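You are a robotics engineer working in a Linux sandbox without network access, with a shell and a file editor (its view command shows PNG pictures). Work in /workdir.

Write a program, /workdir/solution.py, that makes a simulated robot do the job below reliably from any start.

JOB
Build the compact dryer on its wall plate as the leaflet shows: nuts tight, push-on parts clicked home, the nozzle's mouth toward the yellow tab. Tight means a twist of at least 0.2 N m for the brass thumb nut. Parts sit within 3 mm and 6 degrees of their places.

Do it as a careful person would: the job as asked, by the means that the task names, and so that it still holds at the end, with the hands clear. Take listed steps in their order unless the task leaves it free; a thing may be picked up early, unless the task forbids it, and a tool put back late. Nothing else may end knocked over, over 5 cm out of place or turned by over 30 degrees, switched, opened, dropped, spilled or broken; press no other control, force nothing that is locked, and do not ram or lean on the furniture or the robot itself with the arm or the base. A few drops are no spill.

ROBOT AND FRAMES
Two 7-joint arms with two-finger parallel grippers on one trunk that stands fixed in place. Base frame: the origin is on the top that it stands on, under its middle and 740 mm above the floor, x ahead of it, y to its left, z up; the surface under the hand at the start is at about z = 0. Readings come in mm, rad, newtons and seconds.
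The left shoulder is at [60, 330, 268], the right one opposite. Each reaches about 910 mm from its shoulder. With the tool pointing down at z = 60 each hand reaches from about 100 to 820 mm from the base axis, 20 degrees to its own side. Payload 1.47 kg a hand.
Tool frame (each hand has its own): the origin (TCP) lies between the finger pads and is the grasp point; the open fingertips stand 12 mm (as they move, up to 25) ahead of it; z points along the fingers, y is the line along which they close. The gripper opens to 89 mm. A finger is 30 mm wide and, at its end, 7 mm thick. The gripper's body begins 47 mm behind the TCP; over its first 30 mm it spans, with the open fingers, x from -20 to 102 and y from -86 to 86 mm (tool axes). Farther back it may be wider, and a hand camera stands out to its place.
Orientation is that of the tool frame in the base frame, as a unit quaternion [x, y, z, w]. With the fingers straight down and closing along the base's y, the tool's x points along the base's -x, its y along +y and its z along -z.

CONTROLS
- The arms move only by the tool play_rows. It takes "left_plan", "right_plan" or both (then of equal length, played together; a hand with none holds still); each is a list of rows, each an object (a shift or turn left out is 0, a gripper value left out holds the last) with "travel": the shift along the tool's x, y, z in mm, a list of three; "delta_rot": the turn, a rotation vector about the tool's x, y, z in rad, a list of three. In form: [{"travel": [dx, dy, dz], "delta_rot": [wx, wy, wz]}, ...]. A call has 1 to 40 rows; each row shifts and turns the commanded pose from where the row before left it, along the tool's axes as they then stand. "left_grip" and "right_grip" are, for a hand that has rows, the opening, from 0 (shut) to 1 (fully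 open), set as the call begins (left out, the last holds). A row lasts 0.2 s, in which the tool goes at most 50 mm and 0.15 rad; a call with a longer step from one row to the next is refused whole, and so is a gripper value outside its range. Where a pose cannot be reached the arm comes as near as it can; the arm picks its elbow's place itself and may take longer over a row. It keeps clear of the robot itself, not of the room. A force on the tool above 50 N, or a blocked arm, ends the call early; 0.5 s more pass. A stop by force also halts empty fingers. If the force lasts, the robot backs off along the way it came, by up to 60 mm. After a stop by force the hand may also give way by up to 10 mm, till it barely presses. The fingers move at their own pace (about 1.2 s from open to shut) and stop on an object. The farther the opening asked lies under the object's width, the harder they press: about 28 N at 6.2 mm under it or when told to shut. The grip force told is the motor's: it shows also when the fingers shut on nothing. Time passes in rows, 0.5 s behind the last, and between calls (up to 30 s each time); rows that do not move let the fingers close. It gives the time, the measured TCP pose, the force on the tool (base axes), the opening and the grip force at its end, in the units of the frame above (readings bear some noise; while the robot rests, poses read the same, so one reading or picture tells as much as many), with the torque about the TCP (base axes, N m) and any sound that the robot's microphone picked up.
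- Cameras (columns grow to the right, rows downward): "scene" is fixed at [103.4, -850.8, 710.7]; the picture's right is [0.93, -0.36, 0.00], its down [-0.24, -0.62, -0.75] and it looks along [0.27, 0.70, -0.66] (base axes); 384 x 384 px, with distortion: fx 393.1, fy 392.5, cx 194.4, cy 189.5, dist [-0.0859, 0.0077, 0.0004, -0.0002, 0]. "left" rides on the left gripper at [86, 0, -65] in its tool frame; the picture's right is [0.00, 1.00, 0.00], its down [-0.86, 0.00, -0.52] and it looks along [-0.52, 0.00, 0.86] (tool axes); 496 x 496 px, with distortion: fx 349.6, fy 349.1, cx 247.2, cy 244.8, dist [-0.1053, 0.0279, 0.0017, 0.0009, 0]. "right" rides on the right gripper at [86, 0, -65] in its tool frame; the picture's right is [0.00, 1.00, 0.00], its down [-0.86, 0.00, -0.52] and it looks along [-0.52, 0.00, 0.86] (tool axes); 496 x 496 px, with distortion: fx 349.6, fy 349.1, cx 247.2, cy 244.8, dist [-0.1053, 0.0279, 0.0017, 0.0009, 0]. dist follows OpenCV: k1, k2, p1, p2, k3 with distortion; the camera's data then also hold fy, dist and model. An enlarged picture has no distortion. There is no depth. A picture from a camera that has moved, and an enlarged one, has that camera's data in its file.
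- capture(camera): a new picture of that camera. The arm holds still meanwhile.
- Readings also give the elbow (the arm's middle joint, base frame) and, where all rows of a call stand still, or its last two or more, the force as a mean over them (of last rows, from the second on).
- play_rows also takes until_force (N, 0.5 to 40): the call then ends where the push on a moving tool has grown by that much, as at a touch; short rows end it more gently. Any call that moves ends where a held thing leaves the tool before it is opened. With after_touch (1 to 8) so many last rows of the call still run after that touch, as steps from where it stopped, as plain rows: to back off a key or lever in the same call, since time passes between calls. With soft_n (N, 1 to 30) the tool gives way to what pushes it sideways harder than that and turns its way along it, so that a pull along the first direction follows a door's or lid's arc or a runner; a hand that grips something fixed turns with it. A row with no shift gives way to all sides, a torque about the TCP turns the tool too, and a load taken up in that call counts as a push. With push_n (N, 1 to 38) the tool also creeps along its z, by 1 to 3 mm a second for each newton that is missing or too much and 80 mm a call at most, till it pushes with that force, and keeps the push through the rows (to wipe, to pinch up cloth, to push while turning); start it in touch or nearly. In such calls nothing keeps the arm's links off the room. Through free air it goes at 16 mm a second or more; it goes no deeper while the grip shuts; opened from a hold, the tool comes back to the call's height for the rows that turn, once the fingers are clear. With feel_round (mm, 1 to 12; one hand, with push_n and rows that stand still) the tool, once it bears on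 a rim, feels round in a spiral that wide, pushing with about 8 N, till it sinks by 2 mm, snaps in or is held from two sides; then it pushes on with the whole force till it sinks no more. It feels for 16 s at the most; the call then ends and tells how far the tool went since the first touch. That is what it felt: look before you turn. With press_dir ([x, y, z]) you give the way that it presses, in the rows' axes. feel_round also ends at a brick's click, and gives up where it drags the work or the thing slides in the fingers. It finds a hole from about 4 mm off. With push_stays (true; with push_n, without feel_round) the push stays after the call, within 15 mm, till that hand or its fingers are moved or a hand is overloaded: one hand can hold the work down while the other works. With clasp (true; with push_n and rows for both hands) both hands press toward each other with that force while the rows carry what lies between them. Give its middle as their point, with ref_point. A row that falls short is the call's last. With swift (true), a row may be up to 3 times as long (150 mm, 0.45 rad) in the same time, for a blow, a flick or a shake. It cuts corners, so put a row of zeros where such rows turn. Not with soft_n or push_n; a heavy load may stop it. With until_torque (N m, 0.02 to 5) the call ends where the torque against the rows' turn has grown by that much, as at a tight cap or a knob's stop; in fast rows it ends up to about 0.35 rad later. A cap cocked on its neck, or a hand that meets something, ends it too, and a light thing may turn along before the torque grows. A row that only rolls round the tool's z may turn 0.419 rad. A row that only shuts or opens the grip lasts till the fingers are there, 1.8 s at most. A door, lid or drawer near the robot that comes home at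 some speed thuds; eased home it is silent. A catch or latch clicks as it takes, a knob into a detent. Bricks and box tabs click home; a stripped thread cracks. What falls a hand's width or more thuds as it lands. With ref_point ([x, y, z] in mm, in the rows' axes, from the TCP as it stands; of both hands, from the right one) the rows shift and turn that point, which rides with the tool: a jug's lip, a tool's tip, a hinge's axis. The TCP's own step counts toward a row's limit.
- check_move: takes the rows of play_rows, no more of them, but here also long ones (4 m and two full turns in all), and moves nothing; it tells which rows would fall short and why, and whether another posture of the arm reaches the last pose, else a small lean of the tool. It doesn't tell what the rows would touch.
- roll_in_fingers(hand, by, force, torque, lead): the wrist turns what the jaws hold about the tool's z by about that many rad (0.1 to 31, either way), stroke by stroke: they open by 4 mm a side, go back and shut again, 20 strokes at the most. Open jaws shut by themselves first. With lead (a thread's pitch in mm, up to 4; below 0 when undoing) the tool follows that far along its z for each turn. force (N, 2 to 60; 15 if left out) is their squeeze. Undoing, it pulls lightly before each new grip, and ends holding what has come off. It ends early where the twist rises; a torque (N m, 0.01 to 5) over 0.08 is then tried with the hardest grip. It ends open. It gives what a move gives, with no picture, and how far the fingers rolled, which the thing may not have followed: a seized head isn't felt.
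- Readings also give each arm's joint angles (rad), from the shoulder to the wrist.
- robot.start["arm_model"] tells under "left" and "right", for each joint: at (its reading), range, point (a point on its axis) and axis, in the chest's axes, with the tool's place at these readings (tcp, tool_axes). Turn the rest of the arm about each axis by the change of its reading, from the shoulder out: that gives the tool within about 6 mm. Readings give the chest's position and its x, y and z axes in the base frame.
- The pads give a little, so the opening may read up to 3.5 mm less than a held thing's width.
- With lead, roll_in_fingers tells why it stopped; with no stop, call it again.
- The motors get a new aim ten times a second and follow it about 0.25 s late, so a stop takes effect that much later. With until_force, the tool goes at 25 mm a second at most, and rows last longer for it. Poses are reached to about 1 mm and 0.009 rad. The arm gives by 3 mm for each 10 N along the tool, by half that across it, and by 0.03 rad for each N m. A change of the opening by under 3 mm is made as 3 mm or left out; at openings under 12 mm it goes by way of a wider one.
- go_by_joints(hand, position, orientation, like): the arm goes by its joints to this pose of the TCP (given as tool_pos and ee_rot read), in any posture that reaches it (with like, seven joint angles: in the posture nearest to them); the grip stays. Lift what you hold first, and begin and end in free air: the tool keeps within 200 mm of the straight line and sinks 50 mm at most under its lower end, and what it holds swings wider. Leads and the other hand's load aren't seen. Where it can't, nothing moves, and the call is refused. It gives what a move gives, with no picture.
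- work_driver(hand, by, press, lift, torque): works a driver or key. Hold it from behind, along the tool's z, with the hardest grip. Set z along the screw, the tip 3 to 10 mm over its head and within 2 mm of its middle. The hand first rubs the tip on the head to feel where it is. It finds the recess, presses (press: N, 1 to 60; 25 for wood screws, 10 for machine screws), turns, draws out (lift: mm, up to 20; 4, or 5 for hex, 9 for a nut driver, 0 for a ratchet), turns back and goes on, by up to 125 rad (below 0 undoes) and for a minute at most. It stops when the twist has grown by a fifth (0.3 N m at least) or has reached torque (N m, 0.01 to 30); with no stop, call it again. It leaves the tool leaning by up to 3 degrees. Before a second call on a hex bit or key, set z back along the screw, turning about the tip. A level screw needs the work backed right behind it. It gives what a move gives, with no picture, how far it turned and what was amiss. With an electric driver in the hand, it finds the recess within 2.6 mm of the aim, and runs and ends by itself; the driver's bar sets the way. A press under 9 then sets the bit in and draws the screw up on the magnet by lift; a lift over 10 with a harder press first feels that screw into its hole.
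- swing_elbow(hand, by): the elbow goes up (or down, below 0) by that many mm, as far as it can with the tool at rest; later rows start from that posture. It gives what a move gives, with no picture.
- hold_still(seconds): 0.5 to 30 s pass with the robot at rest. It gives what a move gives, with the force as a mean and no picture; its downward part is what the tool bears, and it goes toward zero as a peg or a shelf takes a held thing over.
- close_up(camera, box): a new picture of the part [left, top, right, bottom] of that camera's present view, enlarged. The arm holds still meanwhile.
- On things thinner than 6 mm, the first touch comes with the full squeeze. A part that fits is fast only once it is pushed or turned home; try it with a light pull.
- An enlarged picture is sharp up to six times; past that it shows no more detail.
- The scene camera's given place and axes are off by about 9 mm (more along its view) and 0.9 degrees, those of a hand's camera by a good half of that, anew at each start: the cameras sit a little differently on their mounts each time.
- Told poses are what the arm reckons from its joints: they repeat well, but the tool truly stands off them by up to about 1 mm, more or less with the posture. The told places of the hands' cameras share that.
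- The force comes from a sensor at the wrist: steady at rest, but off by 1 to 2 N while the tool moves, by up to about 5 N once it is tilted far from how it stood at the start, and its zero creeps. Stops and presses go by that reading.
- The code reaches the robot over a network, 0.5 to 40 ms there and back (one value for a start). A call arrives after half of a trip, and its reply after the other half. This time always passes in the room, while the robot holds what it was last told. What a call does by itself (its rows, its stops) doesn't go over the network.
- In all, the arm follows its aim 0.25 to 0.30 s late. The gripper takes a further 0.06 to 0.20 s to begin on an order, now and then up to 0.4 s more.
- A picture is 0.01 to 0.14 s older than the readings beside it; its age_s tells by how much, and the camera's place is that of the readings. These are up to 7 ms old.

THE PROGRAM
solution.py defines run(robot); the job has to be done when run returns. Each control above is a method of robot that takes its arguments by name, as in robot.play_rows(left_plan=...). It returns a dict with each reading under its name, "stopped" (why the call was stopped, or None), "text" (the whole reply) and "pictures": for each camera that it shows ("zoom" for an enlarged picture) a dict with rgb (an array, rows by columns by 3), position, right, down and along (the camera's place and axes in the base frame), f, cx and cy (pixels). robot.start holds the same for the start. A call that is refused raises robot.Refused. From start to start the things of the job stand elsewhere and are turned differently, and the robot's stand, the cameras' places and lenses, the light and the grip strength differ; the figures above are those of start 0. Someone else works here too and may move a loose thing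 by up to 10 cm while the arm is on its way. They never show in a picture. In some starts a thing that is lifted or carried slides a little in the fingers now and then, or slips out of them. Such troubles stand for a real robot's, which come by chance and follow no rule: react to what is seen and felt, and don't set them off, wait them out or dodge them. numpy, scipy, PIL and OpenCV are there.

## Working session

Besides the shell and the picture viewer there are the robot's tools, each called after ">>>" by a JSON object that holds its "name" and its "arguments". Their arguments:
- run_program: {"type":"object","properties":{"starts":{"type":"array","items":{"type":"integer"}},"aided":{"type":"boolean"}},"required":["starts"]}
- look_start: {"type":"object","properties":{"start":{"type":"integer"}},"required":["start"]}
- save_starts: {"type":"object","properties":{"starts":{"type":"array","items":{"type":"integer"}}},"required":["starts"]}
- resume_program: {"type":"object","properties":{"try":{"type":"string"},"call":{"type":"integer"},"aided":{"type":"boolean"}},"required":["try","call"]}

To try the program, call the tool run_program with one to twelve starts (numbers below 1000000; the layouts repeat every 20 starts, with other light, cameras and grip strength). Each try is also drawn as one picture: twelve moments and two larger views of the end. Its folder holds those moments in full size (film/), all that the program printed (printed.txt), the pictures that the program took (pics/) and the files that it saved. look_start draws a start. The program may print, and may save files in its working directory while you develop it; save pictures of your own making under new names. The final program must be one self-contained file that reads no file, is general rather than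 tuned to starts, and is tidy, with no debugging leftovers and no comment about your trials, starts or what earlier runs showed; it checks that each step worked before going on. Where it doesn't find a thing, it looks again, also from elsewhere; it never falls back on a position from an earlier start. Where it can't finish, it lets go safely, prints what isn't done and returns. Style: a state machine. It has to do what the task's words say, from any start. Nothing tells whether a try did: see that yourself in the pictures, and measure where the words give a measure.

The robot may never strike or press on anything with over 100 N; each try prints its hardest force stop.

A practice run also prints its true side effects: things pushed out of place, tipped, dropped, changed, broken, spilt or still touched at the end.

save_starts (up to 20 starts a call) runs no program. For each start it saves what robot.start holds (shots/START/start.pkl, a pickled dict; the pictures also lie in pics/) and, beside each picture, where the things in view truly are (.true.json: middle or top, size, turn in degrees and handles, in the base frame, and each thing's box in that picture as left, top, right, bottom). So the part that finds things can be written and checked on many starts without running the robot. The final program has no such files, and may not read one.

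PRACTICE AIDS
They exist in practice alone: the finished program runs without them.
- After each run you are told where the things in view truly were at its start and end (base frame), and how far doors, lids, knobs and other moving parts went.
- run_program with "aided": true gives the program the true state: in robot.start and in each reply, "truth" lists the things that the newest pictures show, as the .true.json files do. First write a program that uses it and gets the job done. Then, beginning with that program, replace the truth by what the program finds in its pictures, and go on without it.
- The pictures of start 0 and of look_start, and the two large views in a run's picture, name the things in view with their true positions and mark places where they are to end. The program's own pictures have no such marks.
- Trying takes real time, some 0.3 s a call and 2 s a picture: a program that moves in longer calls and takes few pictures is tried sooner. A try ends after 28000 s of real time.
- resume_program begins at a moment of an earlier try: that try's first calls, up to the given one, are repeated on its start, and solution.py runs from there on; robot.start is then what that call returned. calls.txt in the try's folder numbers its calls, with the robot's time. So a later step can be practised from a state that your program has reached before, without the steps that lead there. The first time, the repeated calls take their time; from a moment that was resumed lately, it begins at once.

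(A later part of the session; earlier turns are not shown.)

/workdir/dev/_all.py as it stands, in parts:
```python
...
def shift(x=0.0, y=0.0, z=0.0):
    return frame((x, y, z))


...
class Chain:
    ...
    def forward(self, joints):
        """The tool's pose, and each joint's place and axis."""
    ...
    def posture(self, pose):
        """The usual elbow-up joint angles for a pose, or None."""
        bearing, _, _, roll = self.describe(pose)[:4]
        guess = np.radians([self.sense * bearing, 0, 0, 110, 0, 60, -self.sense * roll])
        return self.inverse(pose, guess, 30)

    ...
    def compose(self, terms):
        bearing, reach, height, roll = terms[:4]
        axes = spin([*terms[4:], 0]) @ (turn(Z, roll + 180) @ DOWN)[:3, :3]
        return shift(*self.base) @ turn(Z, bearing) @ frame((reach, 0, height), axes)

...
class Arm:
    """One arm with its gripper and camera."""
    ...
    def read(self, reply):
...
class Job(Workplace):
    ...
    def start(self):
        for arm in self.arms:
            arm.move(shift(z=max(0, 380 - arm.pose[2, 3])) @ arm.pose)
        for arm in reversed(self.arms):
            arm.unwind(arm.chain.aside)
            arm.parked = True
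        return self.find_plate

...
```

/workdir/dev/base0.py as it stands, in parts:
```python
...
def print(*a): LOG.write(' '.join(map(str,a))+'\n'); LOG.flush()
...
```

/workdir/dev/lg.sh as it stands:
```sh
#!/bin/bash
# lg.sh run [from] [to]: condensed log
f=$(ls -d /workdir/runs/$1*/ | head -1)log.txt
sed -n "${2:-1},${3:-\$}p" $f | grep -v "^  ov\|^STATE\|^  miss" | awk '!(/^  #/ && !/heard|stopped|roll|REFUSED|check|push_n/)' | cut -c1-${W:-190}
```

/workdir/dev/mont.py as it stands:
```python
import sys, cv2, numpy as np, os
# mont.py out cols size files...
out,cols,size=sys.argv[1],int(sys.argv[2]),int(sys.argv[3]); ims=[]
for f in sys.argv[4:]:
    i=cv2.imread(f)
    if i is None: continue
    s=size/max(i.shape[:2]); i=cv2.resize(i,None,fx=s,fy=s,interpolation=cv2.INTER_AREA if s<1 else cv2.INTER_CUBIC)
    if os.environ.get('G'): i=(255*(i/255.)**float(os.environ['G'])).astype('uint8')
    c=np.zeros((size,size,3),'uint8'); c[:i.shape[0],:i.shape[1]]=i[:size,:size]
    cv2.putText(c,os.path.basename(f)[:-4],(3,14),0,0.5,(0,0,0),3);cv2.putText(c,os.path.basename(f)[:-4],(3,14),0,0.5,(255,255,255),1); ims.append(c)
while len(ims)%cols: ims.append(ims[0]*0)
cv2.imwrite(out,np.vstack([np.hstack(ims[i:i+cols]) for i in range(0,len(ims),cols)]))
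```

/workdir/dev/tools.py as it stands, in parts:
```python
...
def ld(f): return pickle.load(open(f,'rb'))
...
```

```bash
cd /workdir && dev/lg.sh 021_start37 196 420 | grep -v "check:" | head -70; dev/lg.sh 021_start37 | grep -c "check:"; dev/lg.sh 021_start37 | grep "SETBACK"; echo; dev/lg.sh 021_start21 | grep -A200 CHECKPOINT | grep -v "^shows\|^inspect\|check:" | head -50
```

```text
  #127 t189.6 play r plan=8 [282.8, -159.2, 65.4] F [-0.1, 0.2, -0.2] w 42.0 right hand out of reach, approached as far as the arm can: row 2 (row 2: the arm would meet the robot's body; sho
SETBACK the right arm did not get there: stopped in row 2 (right hand): the arm was blocked (forearm on something outside); the commanded pose is now the measured one wall 123 cpu 26
transfer fuse carrier right True 26 52 pick [ 48.67 332.95  39.88  42.69  -0.    -0.  ] put [ 66.96 523.54  43.79  23.12  -0.     0.  ] [265.04 151.76   3.91]
inspect evidence 69.59 70.04 (np.float64(0.037157712084081376), np.float64(179.99745018215964))
shows fuse carrier 0.88 0.76 [280.64 -79.72  16.03] 1.0
inspect 0.7 0.06
grasp off 0.93 [ 0.62 -0.58 -0.92]
hold firm 0.8 [ 0.11  0.2  -0.06] [ 0.03 -0.06 -0.44]
hold loose 0.84 [0.   0.1  0.22] [0.77 0.91 0.05]
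base 0.72 [ 0.05 -0.04  1.28] 0.03 [315.17  89.78   1.2 ]
  #142 t207.7 play r plan=10 until_force=4 [265.1, 151.3, 54.5] F [-0.1, -0.4, 0.1] w 26.0 stops so far: 1 | stopped in row 5 (right hand): FORCE
touch 0 10.35 [-0.1 -0.4  0.1] [0.12 0.07]
  #143 t211.1 play r plan=14 push_n=6 [265.0, 151.2, 50.2] F [-0.9, -2.5, 5.1] w 26.0 stops so far: 1
  #144 t212.2 play r plan=5 until_force=4 [264.8, 151.2, 49.3] F [-0.1, -0.3, 0.1] w 26.0 stops so far: 1 | stopped in row 3 (right hand): FORCE
touch 0.8 5.15 [-0.1 -0.3  0.1] [-0.18 -0.03]
  #145 t216.4 play r plan=18 push_n=6 [264.9, 151.2, 49.3] F [-1.4, -3.3, 6.7] w 26.0 stops so far: 1
  #146 t217.5 play r plan=5 until_force=4 [264.8, 151.2, 49.3] F [-0.2, -0.7, 0.6] w 26.0 stops so far: 1 | stopped in row 3 (right hand): FORCE
touch 1.6 5.16 [-0.2 -0.7  0.6] [-0.18 -0.03]
  #147 t222.4 play r plan=22 push_n=6 [264.9, 151.3, 49.2] F [-0.7, -2.7, 4.8] w 26.0 stops so far: 1
  #148 t223.5 play r plan=5 until_force=4 [264.8, 151.2, 49.2] F [0.0, -0.6, 0.7] w 26.0 stops so far: 1 | stopped in row 3 (right hand): FORCE
touch 2.4 5.06 [ 0.  -0.6  0.7] [-0.18 -0.03]
  #149 t229.2 play r plan=26 push_n=6 [264.9, 151.3, 49.1] F [-1.5, -2.6, 4.8] w 26.0 stops so far: 1
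  #150 t230.3 play r plan=4 until_force=4 [264.8, 151.3, 49.2] F [-0.5, -0.4, 0.7] w 26.0 stops so far: 1 | stopped in row 3 (right hand): FORCE
touch 3.2 5.06 [-0.5 -0.4  0.7] [-0.18  0.07]
hold firm 0.82 [0.28 0.38 0.08] [ 0.01 -0.27  0.04]
hold loose 0.84 [-0.2   0.29  0.88] [0.68 1.24 0.73]
base 0.73 [ 0.44  0.24 -0.42] 0.03 [315.61  90.02   0.77]
  #155 t234.0 play r plan=10 until_force=4 [264.8, 151.0, 53.5] F [-0.7, -0.7, 1.2] w 26.0 stops so far: 1 | stopped in row 6 (right hand): FORCE
touch 0 9.67 [-0.7 -0.7  1.2] [-0.14  0.18]
  #156 t237.3 play r plan=14 push_n=6 [265.0, 151.0, 49.9] F [-0.6, -2.1, 4.5] w 26.0 stops so far: 1
  #157 t238.3 play r plan=5 until_force=4 [265.0, 151.0, 49.5] F [0.3, 0.0, 0.4] w 26.0 stops so far: 1 | stopped in row 2 (right hand): FORCE
touch 0.8 5.67 [0.3 0.  0.4] [0.06 0.18]
  #158 t242.4 play r plan=18 push_n=6 [265.1, 151.0, 49.5] F [-0.5, -2.3, 4.6] w 26.0 stops so far: 1
  #159 t243.5 play r plan=5 until_force=4 [265.0, 151.0, 49.4] F [0.4, -0.4, 0.4] w 26.0 stops so far: 1 | stopped in row 3 (right hand): FORCE
touch 1.6 5.57 [ 0.4 -0.4  0.4] [0.06 0.18]
  #160 t248.4 play r plan=22 push_n=6 [265.1, 151.1, 49.3] F [-0.8, -2.7, 4.7] w 26.0 stops so far: 1
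  #161 t249.5 play r plan=5 until_force=4 [265.0, 151.0, 49.3] F [-0.1, -0.7, 0.8] w 26.0 stops so far: 1 | stopped in row 3 (right hand): FORCE
touch 2.4 5.47 [-0.1 -0.7  0.8] [0.06 0.18]
  #162 t255.2 play r plan=26 push_n=6 [265.2, 151.1, 49.2] F [-1.6, -2.2, 4.5] w 26.0 stops so far: 1
  #163 t256.3 play r plan=5 until_force=4 [265.1, 151.1, 49.3] F [-0.7, -0.5, 0.7] w 26.0 stops so far: 1 | stopped in row 3 (right hand): FORCE
touch 3.2 5.47 [-0.7 -0.5  0.7] [0.16 0.28]
SETBACK the fuse carrier did not find its seat wall 175 cpu 28
hold firm 0.78 [ 0.   -0.24  0.09] [-0.   -0.1   0.01]
hold loose 0.83 [-0.57 -0.31  0.67] [0.76 0.28 0.26]
  #170 t264.2 play r plan=10 until_force=2.5 [281.4, -80.8, 40.5] F [0.2, -0.1, 0.6] w 26.0 stops so far: 1 | stopped in row 5 (right hand): FORCE
plate 0.88 [315.48  90.1   -0.03]
transfer fuse carrier left True 26 52 pick [-61.71 465.31  39.91 -26.88   0.     0.  ] put [-40.92 271.69  43.85 -49.    -0.    -0.  ] [265.39 152.03   3.97]
inspect evidence 76.73 76.68 (np.float64(0.0057894839498321415), np.float64(179.99976676650112))
shows fuse carrier 0.92 0.82 [281.64 -79.32  16.06] 1.0
inspect 1.08 0.37
grasp off 0.94 [ 0.5   0.13 -0.17]
hold firm 0.84 [ 0.05 -0.49 -0.22] [-0.04  0.34  0.14]
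hold loose 0.89 [ 0.31 -0.32 -0.55] [-1.19  0.21 -0.86]
base 0.74 [0.4  0.39 0.63] 0.06 [315.88  90.5    0.6 ]
  #191 t299.2 play l plan=10 until_force=4 [265.0, 152.9, 53.7] F [-0.1, -0.1, 0.5] w 26.0 stops so far: 1 | stopped in row 7 (left hand): FORCE
touch 0 9.53 [-0.1 -0.1  0.5] [-0.25  0.1 ]
  #192 t302.6 play l plan=14 push_n=6 [265.0, 152.7, 50.3] F [-1.5, 0.6, 3.4] w 26.0 stops so far: 1
  #193 t303.5 play l plan=5 until_force=4 [264.9, 152.8, 50.1] F [0.0, -0.1, 0.1] w 26.0 stops so far: 1 | stopped in row 2 (left hand): FORCE
touch 0.8 5.93 [ 0.  -0.1  0.1] [-0.35  0.  ]
  #194 t307.6 play l plan=18 push_n=6 [265.4, 152.8, 49.2] F [-1.1, 0.8, 3.3] w 26.0 stops so far: 1
  #195 t308.5 play l plan=5 until_force=4 [265.3, 152.8, 49.3] F [-0.3, 0.1, 0.7] w 26.0 stops so far: 1 | stopped in row 2 (left hand): FORCE
touch 1.6 5.13 [-0.3  0.1  0.7] [0.05 0.  ]
  #196 t313.5 play l plan=22 push_n=6 [265.8, 152.9, 49.4] F [-2.2, 1.6, 6.2] w 26.0 stops so far: 1
  #197 t314.5 play l plan=5 until_force=4 [265.7, 152.9, 49.2] F [-0.4, 0.0, 0.2] w 26.0 stops so far: 1 | stopped in row 3 (left hand): FORCE
touch 2.4 5.03 [-0.4  0.   0.2] [0.45 0.1 ]
  #198 t320.3 play l plan=26 push_n=6 [265.9, 152.3, 49.6] F [-2.4, 1.2, 6.0] w 26.0 stops so far: 1
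  #199 t321.4 play l plan=5 until_force=4 [265.9, 152.3, 49.4] F [0.0, -0.3, -0.2] w 26.0 stops so far: 1 | stopped in row 3 (left hand): FORCE
touch 3.2 5.23 [ 0.  -0.3 -0.2] [ 0.65 -0.5 ]
hold firm 0.85 [ 0.14 -0.05 -0.02] [-0.   -0.23 -0.19]
hold loose 0.89 [0.05 0.05 0.1 ] [-0.93 -0.19 -0.93]
2
SETBACK the fuse carrier has moved wall 83 cpu 23
SETBACK the right arm did not get there: stopped in row 2 (right hand): the arm was blocked (forearm on something outside); the commanded pose is now the measured one wall 123 cpu 26
SETBACK the fuse carrier did not find its seat wall 175 cpu 28
SETBACK the fuse carrier did not find its seat wall 233 cpu 30
SETBACK the fuse carrier did not find its seat wall 294 cpu 32
SETBACK the fuse carrier did not find its seat wall 354 cpu 35
SETBACK the fuse carrier did not find its seat wall 411 cpu 37
SETBACK the fuse carrier did not find its seat wall 470 cpu 39

CHECKPOINT 90 wall 91 cpu 28
transfer fuse carrier left False 26.0 52.0 pick [-46.51 445.34  31.99  11.56  -0.12   0.6 ] put [-44.75 412.56  29.56 -39.76  -0.61  -0.74] [355.4  14.6   0. ]
grasp off 0.95 [ 0.38 -0.32 -0.79]
hold firm 0.87 [-0.04  0.47 -0.15] [0.01 0.04 0.47]
hold loose 0.86 [ 0.63  0.22 -0.84] [0.34 0.22 0.77]
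  #104 t155.4 play l plan=10 until_force=2.5 [353.8, 38.3, 29.0] F [0.7, 0.3, 2.5] w 26.0 stopped in row 7 (left hand): FORCE
transfer fuse carrier left True 26 52 pick [-46.87 432.06  39.88 -37.64  -0.    -0.  ] put [-61.88 541.81  43.89 -28.33   0.    -0.  ] [ 315.4  -147.94    4.01]
grasp off 0.91 [-0.19 -0.19 -1.5 ]
hold firm 0.29 [0.73 0.02 0.02] [-0.    0.26  0.44]
hold loose 0.84 [-0.24  0.57  3.96] [1.35 0.13 2.01]
SLIPPED
base 0.7 [-0.35 -0.27  0.65] -0.25 [ 364.83 -210.38    0.66]
hold firm 0.85 [ 0.4  -0.26 -0.07] [-0.01 -0.01 -0.5 ]
hold loose 0.85 [ 0.63 -0.21 -0.35] [-0.01 -0.12 -0.59]
base 0.71 [ 0.11  0.09 -0.02] -0.24 [ 364.94 -210.29    0.64]
  #122 t174.2 play l plan=10 until_force=4 [316.3, -148.8, 50.8] F [-0.3, 0.4, 0.5] w 14.0 stopped in row 7 (left hand): the held thing left the tool; the commanded pose is now the measured 
touch 0 3.02 [-0.3  0.4  0.5] [-0.07 -0.6 ]
SETBACK the fuse carrier has slipped out of the fingers wall 117 cpu 31
SETBACK the fuse carrier was not found wall 170 cpu 34
SETBACK the fuse carrier was not found wall 209 cpu 37
SETBACK the fuse carrier was not found wall 251 cpu 40
SETBACK the fuse carrier was not found wall 294 cpu 43
SETBACK the fuse carrier was not found wall 338 cpu 46
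SETBACK the fuse carrier was not found wall 377 cpu 49
SETBACK the fuse carrier was not found wall 418 cpu 52
```

```bash
cd /workdir && grep -n "#10[5-9]\|#11[0-9]\|#12[0-5]\| ov0[3-5]" runs/021_start21/log.txt | cut -c1-250 | head -40; cat runs/021_start21/printed.txt | head; ls runs/021_start21 runs/021_start21/ov | head -70 | tr '\n' ' '; grep "^touch" runs/01[1-8]*/log.txt | cut -c6-70 | head -50
```

```text
118:  ov030
120:  ov031
122:  ov032
124:  ov033
126:  ov034
128:  ov035
132:  ov036
134:  ov037
136:  ov038
138:  ov039
140:  ov040
152:  ov041
166:  ov042
170:  #105 t156.7 play l plan=2 grip=0.47 [353.8, 38.3, 29.0] F [0.3, 0.1, 2.0] w 42.0 
171:  #106 t157.9 play l plan=3 [348.2, 90.7, 65.5] F [0.4, 0.4, 1.6] w 42.0 
175:  #108 t160.4 play l plan=9 [356.1, 15.3, 104.7] F [-0.3, 0.2, 0.1] w 42.0 
181:  ov043
184:  #110 t162.2 play l plan=1 grip=0.58 [355.0, 12.7, 79.8] F [-0.2, 0.5, 0.3] w 51.9 
186:  #111 t164.8 play l plan=10 until_force=6 [355.4, 12.8, 39.5] F [-0.3, 0.2, 0.7] w 51.9 
188:  #113 t166.7 play l plan=2 grip=0.16 [355.3, 12.8, 40.5] F [-0.4, 0.2, 0.7] w 26.0 
190:  #115 t169.9 play l plan=13 [315.3, -148.7, 65.6] F [-0.2, 0.2, 0.5] w 26.0 
196:  ov044
198:  ov045
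199:  ov046
200:  #118 t171.6 play l plan=1 [316.2, -148.4, 64.3] F [0.1, 0.4, 0.6] w 26.0 
204:  ov047
206:  ov048
207:  ov049
208:  #121 t172.6 play l plan=1 [316.5, -148.4, 64.3] F [-0.5, 0.4, 0.4] w 26.0 
211:  #122 t174.2 play l plan=10 until_force=4 [316.3, -148.8, 50.8] F [-0.3, 0.4, 0.5] w 14.0 stopped in row 7 (left hand): the held thing left the tool; the commanded pose is now the measured one
215:  #123 t175.2 play l plan=2 grip=0.16 [316.3, -148.8, 51.0] F [-0.2, 0.1, 0.6] w 14.0 
217:  #124 t176.9 play l plan=2 grip=0.58 [316.3, -148.8, 50.9] F [-0.3, 0.2, 0.9] w 51.9 
218:  #125 t178.1 play l plan=3 [317.2, -148.4, 115.7] F [-0.3, 0.2, 0.5] w 51.9 
Not fitted: fuse carrier, terminal block, timer, motor, capacitor, fan, fan housing, thumb nut, thumb nut, heater, air filter, cover, button cap, nozzle (the fuse carrier was not found).
runs/021_start21: calls.txt ck_90.pkl film film.png log.txt ov pics printed.txt solution.py start.pkl  runs/021_start21/ov: 001_leaf.jpg 001_leaf.pkl 002_rec.jpg 002_rec.pkl 003_rec.jpg 003_rec.pkl 004_rec.jpg 004_rec.pkl 005_rec.jpg 005_rec.pkl 006_rec.jpg 006_rec.pkl 007_rec.jpg 007_rec.pkl 008_rec.jpg 008_rec.pkl 009_rec.jpg 009_rec.pkl 010_rec.jpg 010_rec.pkl 011_rec.jpg 011_rec.pkl 012_rec.jpg 012_rec.pkl 013_rec.jpg 013_rec.pkl 014_rec.jpg 014_rec.pkl 015_rec.jpg 015_rec.pkl 016_rec.jpg 016_rec.pkl 017_rec.jpg 017_rec.pkl 018_rec.jpg 018_rec.pkl 019_rec.jpg 019_rec.pkl 020_rec.jpg 020_rec.pkl 021_rec.jpg 021_rec.pkl 022_rec.jpg 022_rec.pkl 023_rec.jpg 023_rec.pkl 024_rec.jpg 024_rec.pkl 025_rec.jpg 025_rec.pkl 026_rec.jpg 026_rec.pkl 027_rec.jpg 027_rec.pkl 028_rec.jpg 028_rec.pkl 029_rec.jpg 013_start0/log.txt:touch 10.2 [-0.5  0.2  1.2] [-0.5 -1. ]
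014_start0/log.txt:touch 1.19 [-0.2  0.1  0.7] [-0.2 -0.1]
014_start0/log.txt:touch 10.95 [0.1 0.  0. ] [-0.2  0.3]
014_start0/log.txt:touch 0.47 [-0.4  0.9 -2.7] [ 0.2 -0.3]
014_start0/log.txt:touch 15.1 [-0.3 -0.1  0. ] [-0.3 -0.3]
014_start0/log.txt:touch 16.2 [0.  0.3 0.5] [ 0.4 -0.5]
014_start0/log.txt:touch 40.09 [-0.6  0.8  0.7] [-0.6 -0.3]
014_start0/log.txt:touch 10.33 [-0.4  0.  -0.1] [-0.1  0. ]
014_start0/log.txt:touch 14.98 [-0.6  0.8  0.7] [ 1.2 -0.6]
014_start0/log.txt:touch 1.79 [-0.1  0.9  1.7] [ 0.6 -1.1]
015_start0/log.txt:touch 14.56 [-1.  1.  0.] [-0.28  0.14]
015_start0/log.txt:touch 1.36 [-0.2  0.5  1.1] [-1.58 -0.36]
015_start0/log.txt:touch 0.7 [0.1 0.7 0.5] [0.65 0.34]
015_start0/log.txt:touch 6.23 [-0.2 -0.5  0.8] [ 0.14 -0.17]
015_start0/log.txt:touch 10.67 [-0.4  0.4  0.3] [ 0.01 -0.14]
017_start0/log.txt:touch 14.95 [-0.5  1.   0.6] [0.45 0.27]
017_start0/log.txt:touch 14.86 [0.1 1.  0.5] [ 0.05 -0.73]
017_start0/log.txt:touch 14.65 [0.1 0.5 1. ] [ 0.15 -0.13]
017_start0/log.txt:touch 1.05 [-1.9 -1.1  0.7] [-1.25 -0.73]
017_start0/log.txt:touch 14.45 [ 2.2 -1.4  0.2] [ 1.35 -0.77]
017_start0/log.txt:touch 0.56 [ 2.2 -1.6  1. ] [ 1.45 -0.47]
017_start0/log.txt:touch 9.62 [-0.5 -0.1  0. ] [-0.27  0.32]
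017_start0/log.txt:touch 5.42 [-0.7 -0.4  0.9] [-0.57  0.22]
017_start0/log.txt:touch 10.97 [-0.5  1.2 -0.1] [0.26 0.22]
017_start0/log.txt:touch 6.47 [-1.3  0.9  0.8] [-0.44  0.12]
017_start0/log.txt:touch 9.74 [ 0.1 -0.1 -0.5] [ 0.14 -0.9 ]
017_start0/log.txt:touch 1.04 [ 1.  -0.7  1.4] [ 0.74 -0.5 ]
017_start0/log.txt:touch 0.15 [-0.1  0.1  1.3] [-0.41  0.22]
017_start0/log.txt:touch 0.08 [ 0.2  0.6 -2. ] [ 0.85 -0.68]
018_start0/log.txt:touch 0 2.82 [-0.2 -0.6 -0.9] [ 0.25 -0.03]
018_start0/log.txt:touch 0.8 2.51 [ 0.4 -1.6 -1.4] [-0.15 -0.33]
018_start0/log.txt:touch 0 5.63 [0.2 2.  1.5] [-0.35  1.11]
018_start0/log.txt:touch 0.8 5.33 [0.  2.4 2. ] [-0.25  1.41]
018_start0/log.txt:touch 1.6 4.83 [-0.1  2.8  1.8] [-0.55  1.71]
018_start0/log.txt:touch 2.4 -0.57 [-0.6  5.2 -0.6] [-0.65  2.71]
018_start0/log.txt:touch 0 11.95 [ 0.1 -0.8 -0.1] [-0.54 -0.3 ]
018_start0/log.txt:touch 0.8 8.05 [-0.4 -2.3  2.3] [ 0.26 -1.  ]
018_start0/log.txt:touch 1.6 4.35 [ 0.  -1.4  1.1] [ 0.36 -1.1 ]
018_start0/log.txt:touch 2.4 4.25 [ 0.  -0.9  1.5] [ 0.36 -0.9 ]
018_start0/log.txt:touch 3.2 4.05 [-0.4 -0.5  1.5] [ 0.36 -0.8 ]
018_start0/log.txt:touch 0 12.07 [-0.5 -0.6  1. ] [ 0.13 -0.22]
018_start0/log.txt:touch 0.8 6.57 [ 0.3 -0.7 -1.5] [ 0.63 -1.12]
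018_start0/log.txt:touch 1.6 4.87 [-1.2 -2.1  1.8] [ 0.53 -1.42]
018_start0/log.txt:touch 2.4 4.67 [-1.  -1.1  0.9] [ 0.73 -1.22]
018_start0/log.txt:touch 3.2 4.37 [-0.7 -1.2  1.3] [ 0.93 -0.92]
018_start0/log.txt:touch 0 9.51 [-1.3 -2.1  1.3] [-0.49 -0.83]
018_start0/log.txt:touch 0.8 6.41 [-0.2 -0.8 -2.3] [-0.09 -0.63]
018_start0/log.txt:touch 1.6 4.41 [-1.3 -1.6  1.5] [-0.39 -0.63]
018_start0/log.txt:touch 2.4 4.11 [-0.5 -0.8  1. ] [-0.19 -0.43]
018_start0/log.txt:touch 3.2 4.11 [-0.6 -0.9  1.6] [-0.29 -0.63]
```

```bash
cd /workdir && python3 dev/mont.py pics/a.png 3 420 runs/021_start21/ov/04[4-9]*.jpg; ls runs/021_start21/ov/05*jpg | head -3; ls runs/021_start21/pics | sed -n 60,100p | tr '\n' ' '
```

```text
081_zoom.png 082_zoom.json 082_zoom.png 083_zoom.json 083_zoom.png 084_zoom.json 084_zoom.png 085_zoom.json 085_zoom.png 091_right.json 091_right.png 092_zoom.json 092_zoom.png 093_zoom.json 093_zoom.png 095_zoom.json 095_zoom.png 096_zoom.json 096_zoom.png 097_zoom.json 097_zoom.png 100_right.json 100_right.png 101_zoom.json 101_zoom.png 102_zoom.json 102_zoom.png 103_zoom.json 103_zoom.png 105_zoom.json 105_zoom.png 106_zoom.json 106_zoom.png 112_zoom.json 112_zoom.png 115_zoom.json 115_zoom.png 120_zoom.json 120_zoom.png 127_zoom.json 127_zoom.png ls: cannot access 'runs/021_start21/ov/05*jpg': No such file or directory
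```

View /workdir/pics/a.png

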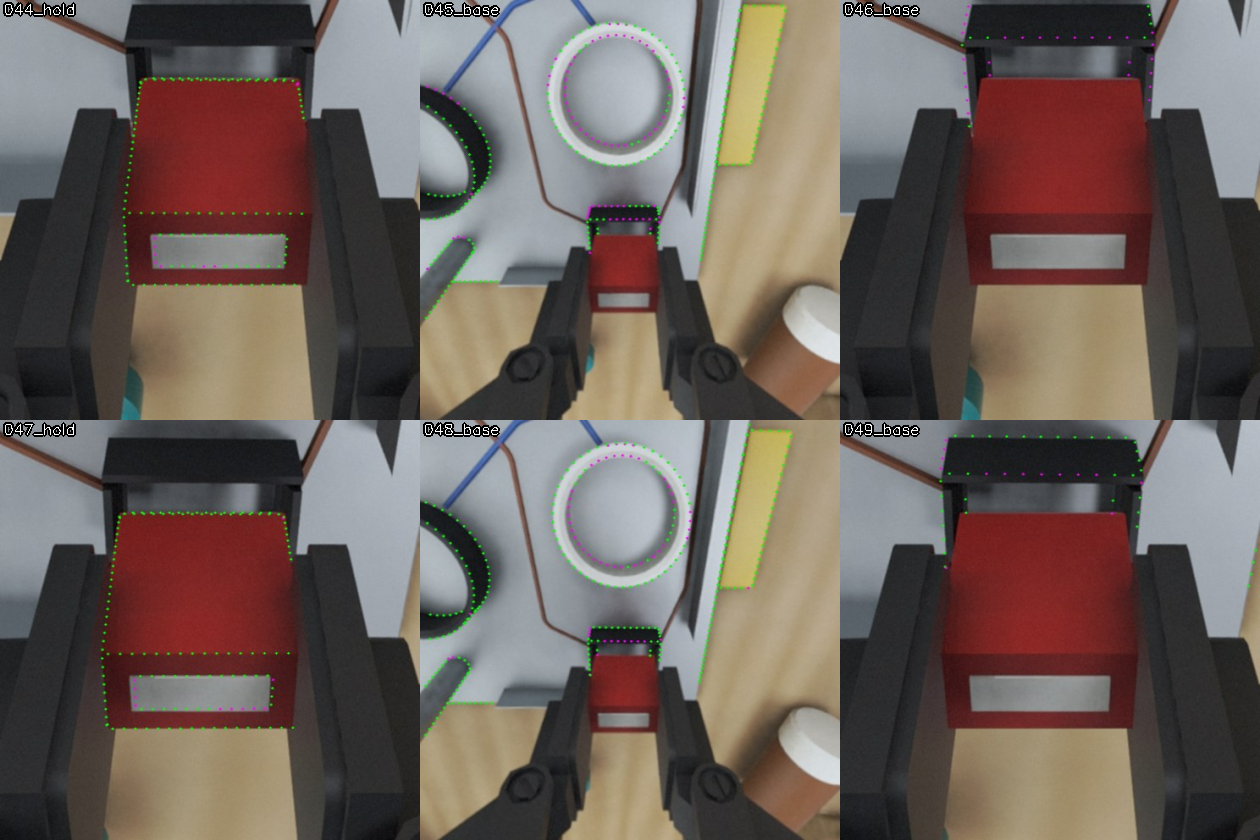

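```bash
cd /workdir && sed -n 105,130p runs/021_start21/calls.txt | cut -c1-150; ls runs/021_start21/pics/*.png | sed -n 48,66p | xargs -n1 basename | tr '\n' ' '; sed -n 211p runs/021_start21/log.txt
```

```text
105 156.7 s play_rows
106 157.9 s play_rows
107 158.0 s check_move
108 160.4 s play_rows
109 160.4 s close_up
110 162.2 s play_rows
111 164.8 s play_rows
112 164.8 s close_up
113 166.7 s play_rows
114 166.7 s check_move
115 169.9 s play_rows
116 169.9 s close_up
117 170.4 s capture
118 171.6 s play_rows
119 171.6 s close_up
120 171.7 s capture
121 172.6 s play_rows
122 174.2 s play_rows
123 175.2 s play_rows
124 176.9 s play_rows
125 178.1 s play_rows
126 178.2 s check_move
127 186.8 s play_rows
128 187.7 s play_rows
129 187.7 s check_move
130 192.9 s play_rows
115_zoom.png 120_zoom.png 127_zoom.png 131_zoom.png 135_zoom.png 136_left.png 139_zoom.png 140_left.png 153_right.png 159_left.png 162_left.png 168_right.png 171_right.png 174_right.png 181_left.png 186_right.png 190_right.png 195_left.png 200_right.png   #122 t174.2 play l plan=10 until_force=4 [316.3, -148.8, 50.8] F [-0.3, 0.4, 0.5] w 14.0 stopped in row 7 (left hand): the held thing left the tool; the commanded pose is now the measured one
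```

```bash
cd /workdir && python3 dev/mont.py pics/a.png 3 420 runs/021_start21/pics/{153_right,159_left,162_left}.png
```

```text
(no output)
```

View /workdir/pics/a.png

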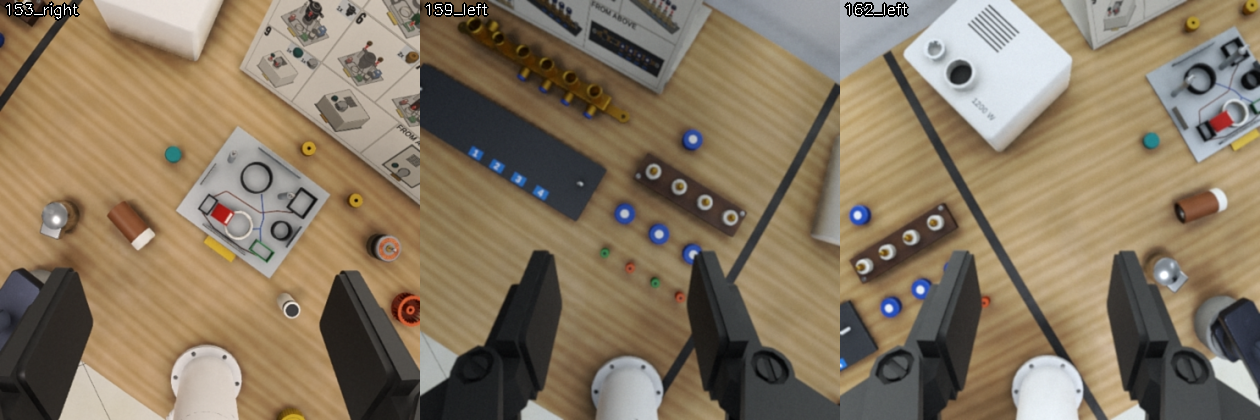

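```bash
cd /workdir && grep -n "#12[2-8] " runs/021_start37/log.txt | cut -c1-600 | sed 's/\(, [0-9][0-9]*\)\{6,\}/.../'; cat > solution.py <<'E'
import numpy as np
def run(robot):
    s=robot.start
    for k in ('right_tool_pos','right_joint angles','right_elbow','left_tool_pos','left_elbow'): print(k,s[k])
    robot.capture(camera='scene')
E
```

```text
194:  #122 t184.4 play r plan=10 until_force=2.5 [280.8, -104.3, 29.3] F [0.2, 0.1, 0.5] w 26.0 stopped in row 7 (right hand): FORCE
195:  #123 t185.7 play r plan=2 grip=0.47 [280.8, -104.2, 29.3] F [-0.1, 0.1, -0.2] w 42.0 
196:  #124 t188.0 play r plan=3 [282.2, -158.5, 66.5] F [-0.1, 0.2, -0.2] w 42.0 
200:  #125 check: right hand would fall short: row 2... (row 2: the arm would meet the robot's body; short by 4.0 mm and 0.052 r
201:  #126 check: right hand would fall short: row 2... (row 2: the arm would meet the robot's body; short by 17.0 mm and 0.07 rad; another posture of the arm reaches the l
202:  #127 t189.6 play r plan=8 [282.8, -159.2, 65.4] F [-0.1, 0.2, -0.2] w 42.0 right hand out of reach, approached as far as the arm can: row 2 (row 2: the arm would meet the robot's body; short by 29.0 mm and 0.0 rad) | the right forearm leant on something, up to 33 N | stops so far: 1 | stopped in row 2 (right hand): the arm was blocked (forearm on something outside); the commanded pose is now the measured one
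206:  #128 t190.7 play r plan=3 [282.7, -212.3, 103.3] F [0.1, 0.3, -0.3] w 42.0 stops so far: 1
```

>>> {"name": "resume_program", "arguments": {"try": "021_start37", "call": 127}}

```text
start 37: the program ran to its end; ended at 190 s after 1 calls; force stops 0; side effects: none; picture: runs/022_start37/film.png
truly, at the start (base frame, mm): white capacitor middle [452.0, 52.0, 26.0], turned 157.0 degrees; black fan housing middle [397.0, -189.0, 30.0], turned -99.0 degrees; blue timer middle [368.0, -60.0, 14.0], turned -141.0 degrees; green terminal block middle [87.0, -66.0, 8.0], turned -142.0 degrees; red fuse carrier middle [166.0, 411.0, 7.0], turned 16.0 degrees; orange fan middle [167.0, -253.0, 11.0], turned -137.0 degrees; yellow air filter middle [479.0, -346.0, 9.0], turned -22.0 degrees; brown heater middle [411.0, 320.0, 20.0], turned -128.0 degrees; white dryer cover middle [404.0, 508.0, 56.0], turned 177.0 degrees; air nozzle middle [301.0, 300.0, 21.0], turned 79.0 degrees; dryer leaflet middle [589.0, 40.0, 133.0], turned -90.0 degrees; dryer wall plate middle [307.0, 90.0, 41.0], turned -90.0 degrees
truly, at the end (base frame, mm): white capacitor middle [452.0, 52.0, 26.0], turned 157.0 degrees; black fan housing middle [397.0, -189.0, 30.0], turned -99.0 degrees; blue timer middle [368.0, -60.0, 14.0], turned -141.0 degrees; green terminal block middle [87.0, -66.0, 8.0], turned -142.0 degrees; red fuse carrier middle [280.0, -79.0, 16.0], turned -89.0 degrees; orange fan middle [167.0, -253.0, 11.0], turned -137.0 degrees; brass thumb nut middle [144.0, 76.0, 10.0], turned 101.0 degrees; yellow air filter middle [479.0, -346.0, 9.0], turned -22.0 degrees; brown heater middle [411.0, 320.0, 20.0], turned -128.0 degrees;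 white dryer cover middle [404.0, 508.0, 56.0], turned 177.0 degrees; air nozzle middle [301.0, 300.0, 21.0], turned 79.0 degrees; teal button cap middle [164.0, 162.0, 10.0], turned -5.0 degrees; dryer wall plate middle [307.0, 90.0, 41.0], turned -90.0 degrees; dryer leaflet middle [589.0, 40.0, 133.0], turned -90.0 degrees; white valve head middle [365.0, 640.0, 26.0], turned -90.0 degrees; white valve head middle [365.0, 690.0, 26.0], turned -90.0 degrees
right_tool_pos [282.9, -159.1, 65.4]
right_joint angles [-2.334, 1.974, 0.929, 2.941, -1.496, 1.258, -0.963]
right_elbow [-87.1, -544.9, 124.0]
left_tool_pos [337.5, 660.1, 429.1]
left_elbow [65.1, 355.0, 564.9]
```

```bash
cd /workdir && ls runs/022_start37/pics; python3 dev/mont.py pics/a.png 2 450 runs/022_start37/pics/*scene.png
```

```text
152_scene.json
152_scene.png
```

View /workdir/pics/a.png

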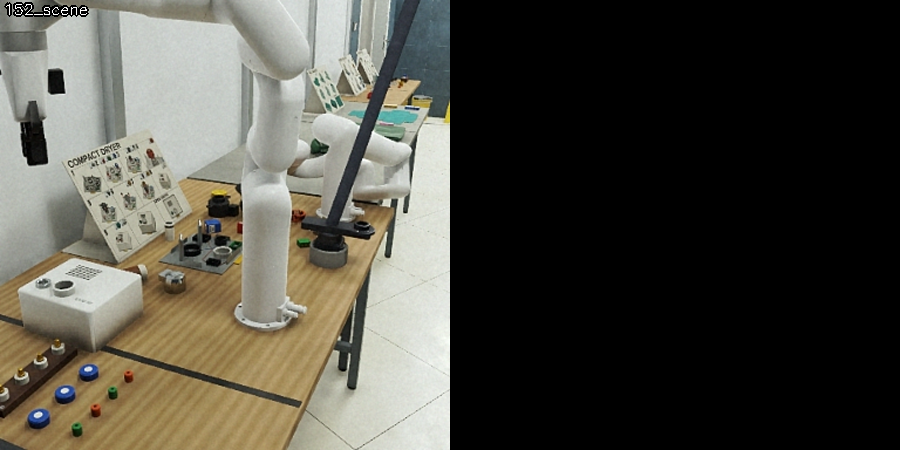

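```bash
cd /workdir && grep -n "#1[01][0-9] t\|#12[01] t" runs/021_start37/log.txt | grep " r " | cut -c1-130; cat > /tmp/t.py <<'E'
exec(open('/workdir/dev/data.py').read())
np.set_printoptions(precision=2,suppress=True,linewidth=200)
st=ld('/workdir/runs/021_start37/start.pkl')
class R: start=st
arm=Arm(R,'right'); c=arm.chain; print(c.limits.T)
def sh(n,P):
    j=c.posture(P); pts=c.forward(j)[1]; print(n,j,'elbow',pts[3],'wrist',pts[4],pts[5], 'dist',np.linalg.norm(pts[4,:2]-c.base).round())
pick=c.compose([47.86,345.64,31.98,-20.19,0.21,0.57]); put=c.compose([45.58,315.04,29.56,45.77,0.69,-0.67])
sh('pick',pick); sh('pickh',pick@shift(z=-65)); sh('put',put); sh('puth',put@shift(z=-65))
sh('v225',c.compose([40,225,30,0,0,0])); sh('v180',c.compose([40,180,30,0,0,0]));sh('v400',c.compose([40,400,30,0,0,0]))
print(c.forward(np.array([-2.334, 1.974, 0.929, 2.941, -1.496, 1.258, -0.963]))[1])
E
python3 /tmp/t.py
```

```text
170:  #111 t167.3 play r plan=31 [325.0, -56.1, 85.2] F [0.0, -0.3, -0.2] w 88.8 
179:  #113 t169.1 play r plan=1 grip=0.58 [312.7, -62.6, 65.4] F [0.3, -0.4, 0.0] w 52.0 
181:  #114 t171.9 play r plan=11 until_force=6 [291.9, -73.1, 32.4] F [0.4, -0.3, -0.2] w 52.0 
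183:  #116 t173.7 play r plan=2 grip=0.16 [291.9, -73.0, 32.4] F [0.4, -0.4, 0.2] w 26.0 
185:  #118 t180.1 play r plan=26 [280.4, -104.8, 43.6] F [-0.1, 0.1, 0.0] w 26.0 
187:  #119 t181.7 swin r by=356.53 [280.4, -104.9, 43.4] F [-0.1, 0.2, -0.5] w 26.0 right hand out of reach, approached as far as 
192:  #121 t182.5 play r plan=1 [279.7, -104.0, 36.2] F [0.0, 0.1, -0.3] w 26.0 
[[-3.05 -2.02 -3.05 -0.05 -3.05 -1.66 -3.05]
 [ 3.05  2.06  3.05  3.16  3.05  3.11  3.05]]
pick [0.74 0.4  0.   2.15 0.16 1.19 0.16] elbow [ 178.88 -220.78  517.95] wrist [367.48 -47.56 277.66] [367.48 -47.56 277.66] dist 417.0
pickh [0.72 0.38 0.   1.98 0.14 1.37 0.17] elbow [ 178.69 -225.92  520.23] wrist [401.01 -31.02 330.75] [401.01 -31.02 330.75] dist 453.0
put [ 0.3   0.1   0.    2.87  1.72  0.92 -2.92] elbow [ 136.57 -306.11  554.5 ] wrist [ 268.08 -265.2   231.47] [ 268.08 -265.2   231.47] dist 218.0
puth [ 0.04 -0.13  0.    2.95  1.37  0.99 -2.75] elbow [  74.56 -329.28  565.13] wrist [ 257.1  -321.1   265.25] [ 257.1  -321.1   265.25] dist 197.0Traceback (most recent call last):
  File "/tmp/t.py", line 10, in <module>
    sh('v225',c.compose([40,225,30,0,0,0])); sh('v180',c.compose([40,180,30,0,0,0]));sh('v400',c.compose([40,400,30,0,0,0]))
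    ~~^^^^^^^^^^^^^^^^^^^^^^^^^^^^^^^^^^^^^
  File "/tmp/t.py", line 7, in sh
    j=c.posture(P); pts=c.forward(j)[1]; print(n,j,'elbow',pts[3],'wrist',pts[4],pts[5], 'dist',np.linalg.norm(pts[4,:2]-c.base).round())
                        ~~~~~~~~~^^^
  File "/workdir/dev/_all.py", line 849, in forward
    for point, axis, angle in zip(self.points, self.axes, joints - self.zero):
                                                          ~~~~~~~^~~~~~~~~~~
TypeError: unsupported operand type(s) for -: 'NoneType' and 'float'
```

```bash
cd /workdir && grep "^transfer\|^touch 3.2" runs/021_start37/log.txt | cut -c1-150; grep -n "^touch\|snap\|^pushed" runs/014_start0/log.txt | cut -c1-170 | head -14; ls runs/021_start37/ov/*hold.jpg | sed -n 3,14p | tr '\n' ' '
```

```text
transfer fuse carrier left False 32.0 58.0 pick [ 40.87 137.04  31.6   65.18  -0.55   0.26] put [-60.78 465.45  31.59  88.08  -0.61   0.02] [287.34 -9
transfer fuse carrier left False 32.0 58.0 pick [ 46.03 226.02  31.07  66.31  -0.32   0.14] put [-61.8  470.17  31.06  -0.53   0.     0.35] [265.83 -8
transfer fuse carrier right False 26.0 52.0 pick [ 47.86 345.64  31.98 -20.19   0.21   0.57] put [ 45.58 315.04  29.56  45.77   0.69  -0.67] [280. -80
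transfer fuse carrier right True 26 52 pick [ 48.67 332.95  39.88  42.69  -0.    -0.  ] put [ 66.96 523.54  43.79  23.12  -0.     0.  ] [265.04 151.76
touch 3.2 5.06 [-0.5 -0.4  0.7] [-0.18  0.07]
touch 3.2 5.47 [-0.7 -0.5  0.7] [0.16 0.28]
transfer fuse carrier left True 26 52 pick [-61.71 465.31  39.91 -26.88   0.     0.  ] put [-40.92 271.69  43.85 -49.    -0.    -0.  ] [265.39 152.03 
touch 3.2 5.23 [ 0.  -0.3 -0.2] [ 0.65 -0.5 ]
touch 3.2 5.79 [-0.3 -0.7  0.1] [ 0.42 -0.76]
transfer fuse carrier right True 26 52 pick [  48.53  334.55   39.94 -136.75   -0.     -0.  ] put [ 66.66 525.11  43.85  23.    -0.     0.  ] [268.14 
touch 3.2 4.79 [-0.5 -0.3  0.8] [-0.12 -0.03]
touch 3.2 4.89 [ 0.2 -0.3  1. ] [0.24 0.46]
transfer fuse carrier left True 14 40 pick [-61.65 465.28  40.04  63.66   0.    -0.  ] put [-40.56 273.87  43.91  40.22  -0.    -0.  ] [268.17 151.93 
touch 3.2 5.06 [-0.2  0.2  0.7] [ 0.13 -0.53]
touch 3.2 5.37 [-0.2 -0.3  0.7] [ 0.48 -0.11]
transfer fuse carrier right True 14 40 pick [ 48.65 335.37  40.06 -46.44  -0.     0.  ] put [ 66.59 524.42  43.93 -66.86   0.     0.  ] [268.48 151.24
touch 3.2 5.82 [0.8 0.2 1.1] [0.88 0.52]
touch 3.2 5.06 [ 0.5 -0.4  1. ] [-0.33  0.29]
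transfer fuse carrier left True 26 52 pick [-61.68 465.29  40.01 153.61   0.    -0.  ] put [-40.96 274.28  43.85 -48.89  -0.    -0.  ] [267.24 150.21 
touch 3.2 5.65 [-0.4 -0.9  0.4] [ 0.06 -0.45]
touch 3.2 5.26 [-0.4 -0.1  0.7] [ 0.24 -0.01]
71:touch 1.19 [-0.2  0.1  0.7] [-0.2 -0.1]
72:KEYS play_rows ['stopped', 'text', 'time_s', "left joints allow a turn about the tool's z of", 'heard', 'stopped in row 8 (left hand)', 'pictures'] ['snap']
73:  #194 t291.8 play l plan=9 until_force=24 [303.6, -69.3, 41.9] F [-0.9, 1.6, -0.2] w 31.9 heard: snap | stopped in row 8 (left hand): FORCE
74:pushed 0.19 [-0.9  1.6 -0.2] [-1.   0.3]
166:touch 10.95 [0.1 0.  0. ] [-0.2  0.3]
167:KEYS play_rows ['stopped', 'text', 'time_s', "right joints allow a turn about the tool's z of", 'heard', 'stopped in row 15 (right hand)', 'pictures'] ['snap']
168:  #240 t361.5 play r plan=16 until_force=24 [412.9, -77.5, 49.8] F [-0.8, -0.4, 1.3] w 35.9 heard: snap | stopped in row 15 (right hand): FORCE
169:pushed 0.46 [-0.8 -0.4  1.3] [-0.3  0.4]
209:touch 0.47 [-0.4  0.9 -2.7] [ 0.2 -0.3]
212:pushed 0.37 [-0.4  1.2 -1.9] [ 0.3 -0.5]
252:touch 15.1 [-0.3 -0.1  0. ] [-0.3 -0.3]
255:pushed 0.6 [-0.6 -0.4  1.7] [ 0.1 -0.1]
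327:touch 16.2 [0.  0.3 0.5] [ 0.4 -0.5]
330:pushed 12.9 [0.1 0.8 0. ] [ 0.9 -3.3]
runs/021_start37/ov/036_hold.jpg runs/021_start37/ov/039_hold.jpg runs/021_start37/ov/042_hold.jpg runs/021_start37/ov/044_hold.jpg runs/021_start37/ov/047_hold.jpg runs/021_start37/ov/050_hold.jpg runs/021_start37/ov/052_hold.jpg runs/021_start37/ov/055_hold.jpg runs/021_start37/ov/058_hold.jpg runs/021_start37/ov/060_hold.jpg runs/021_start37/ov/063_hold.jpg runs/021_start37/ov/066_hold.jpg 
```

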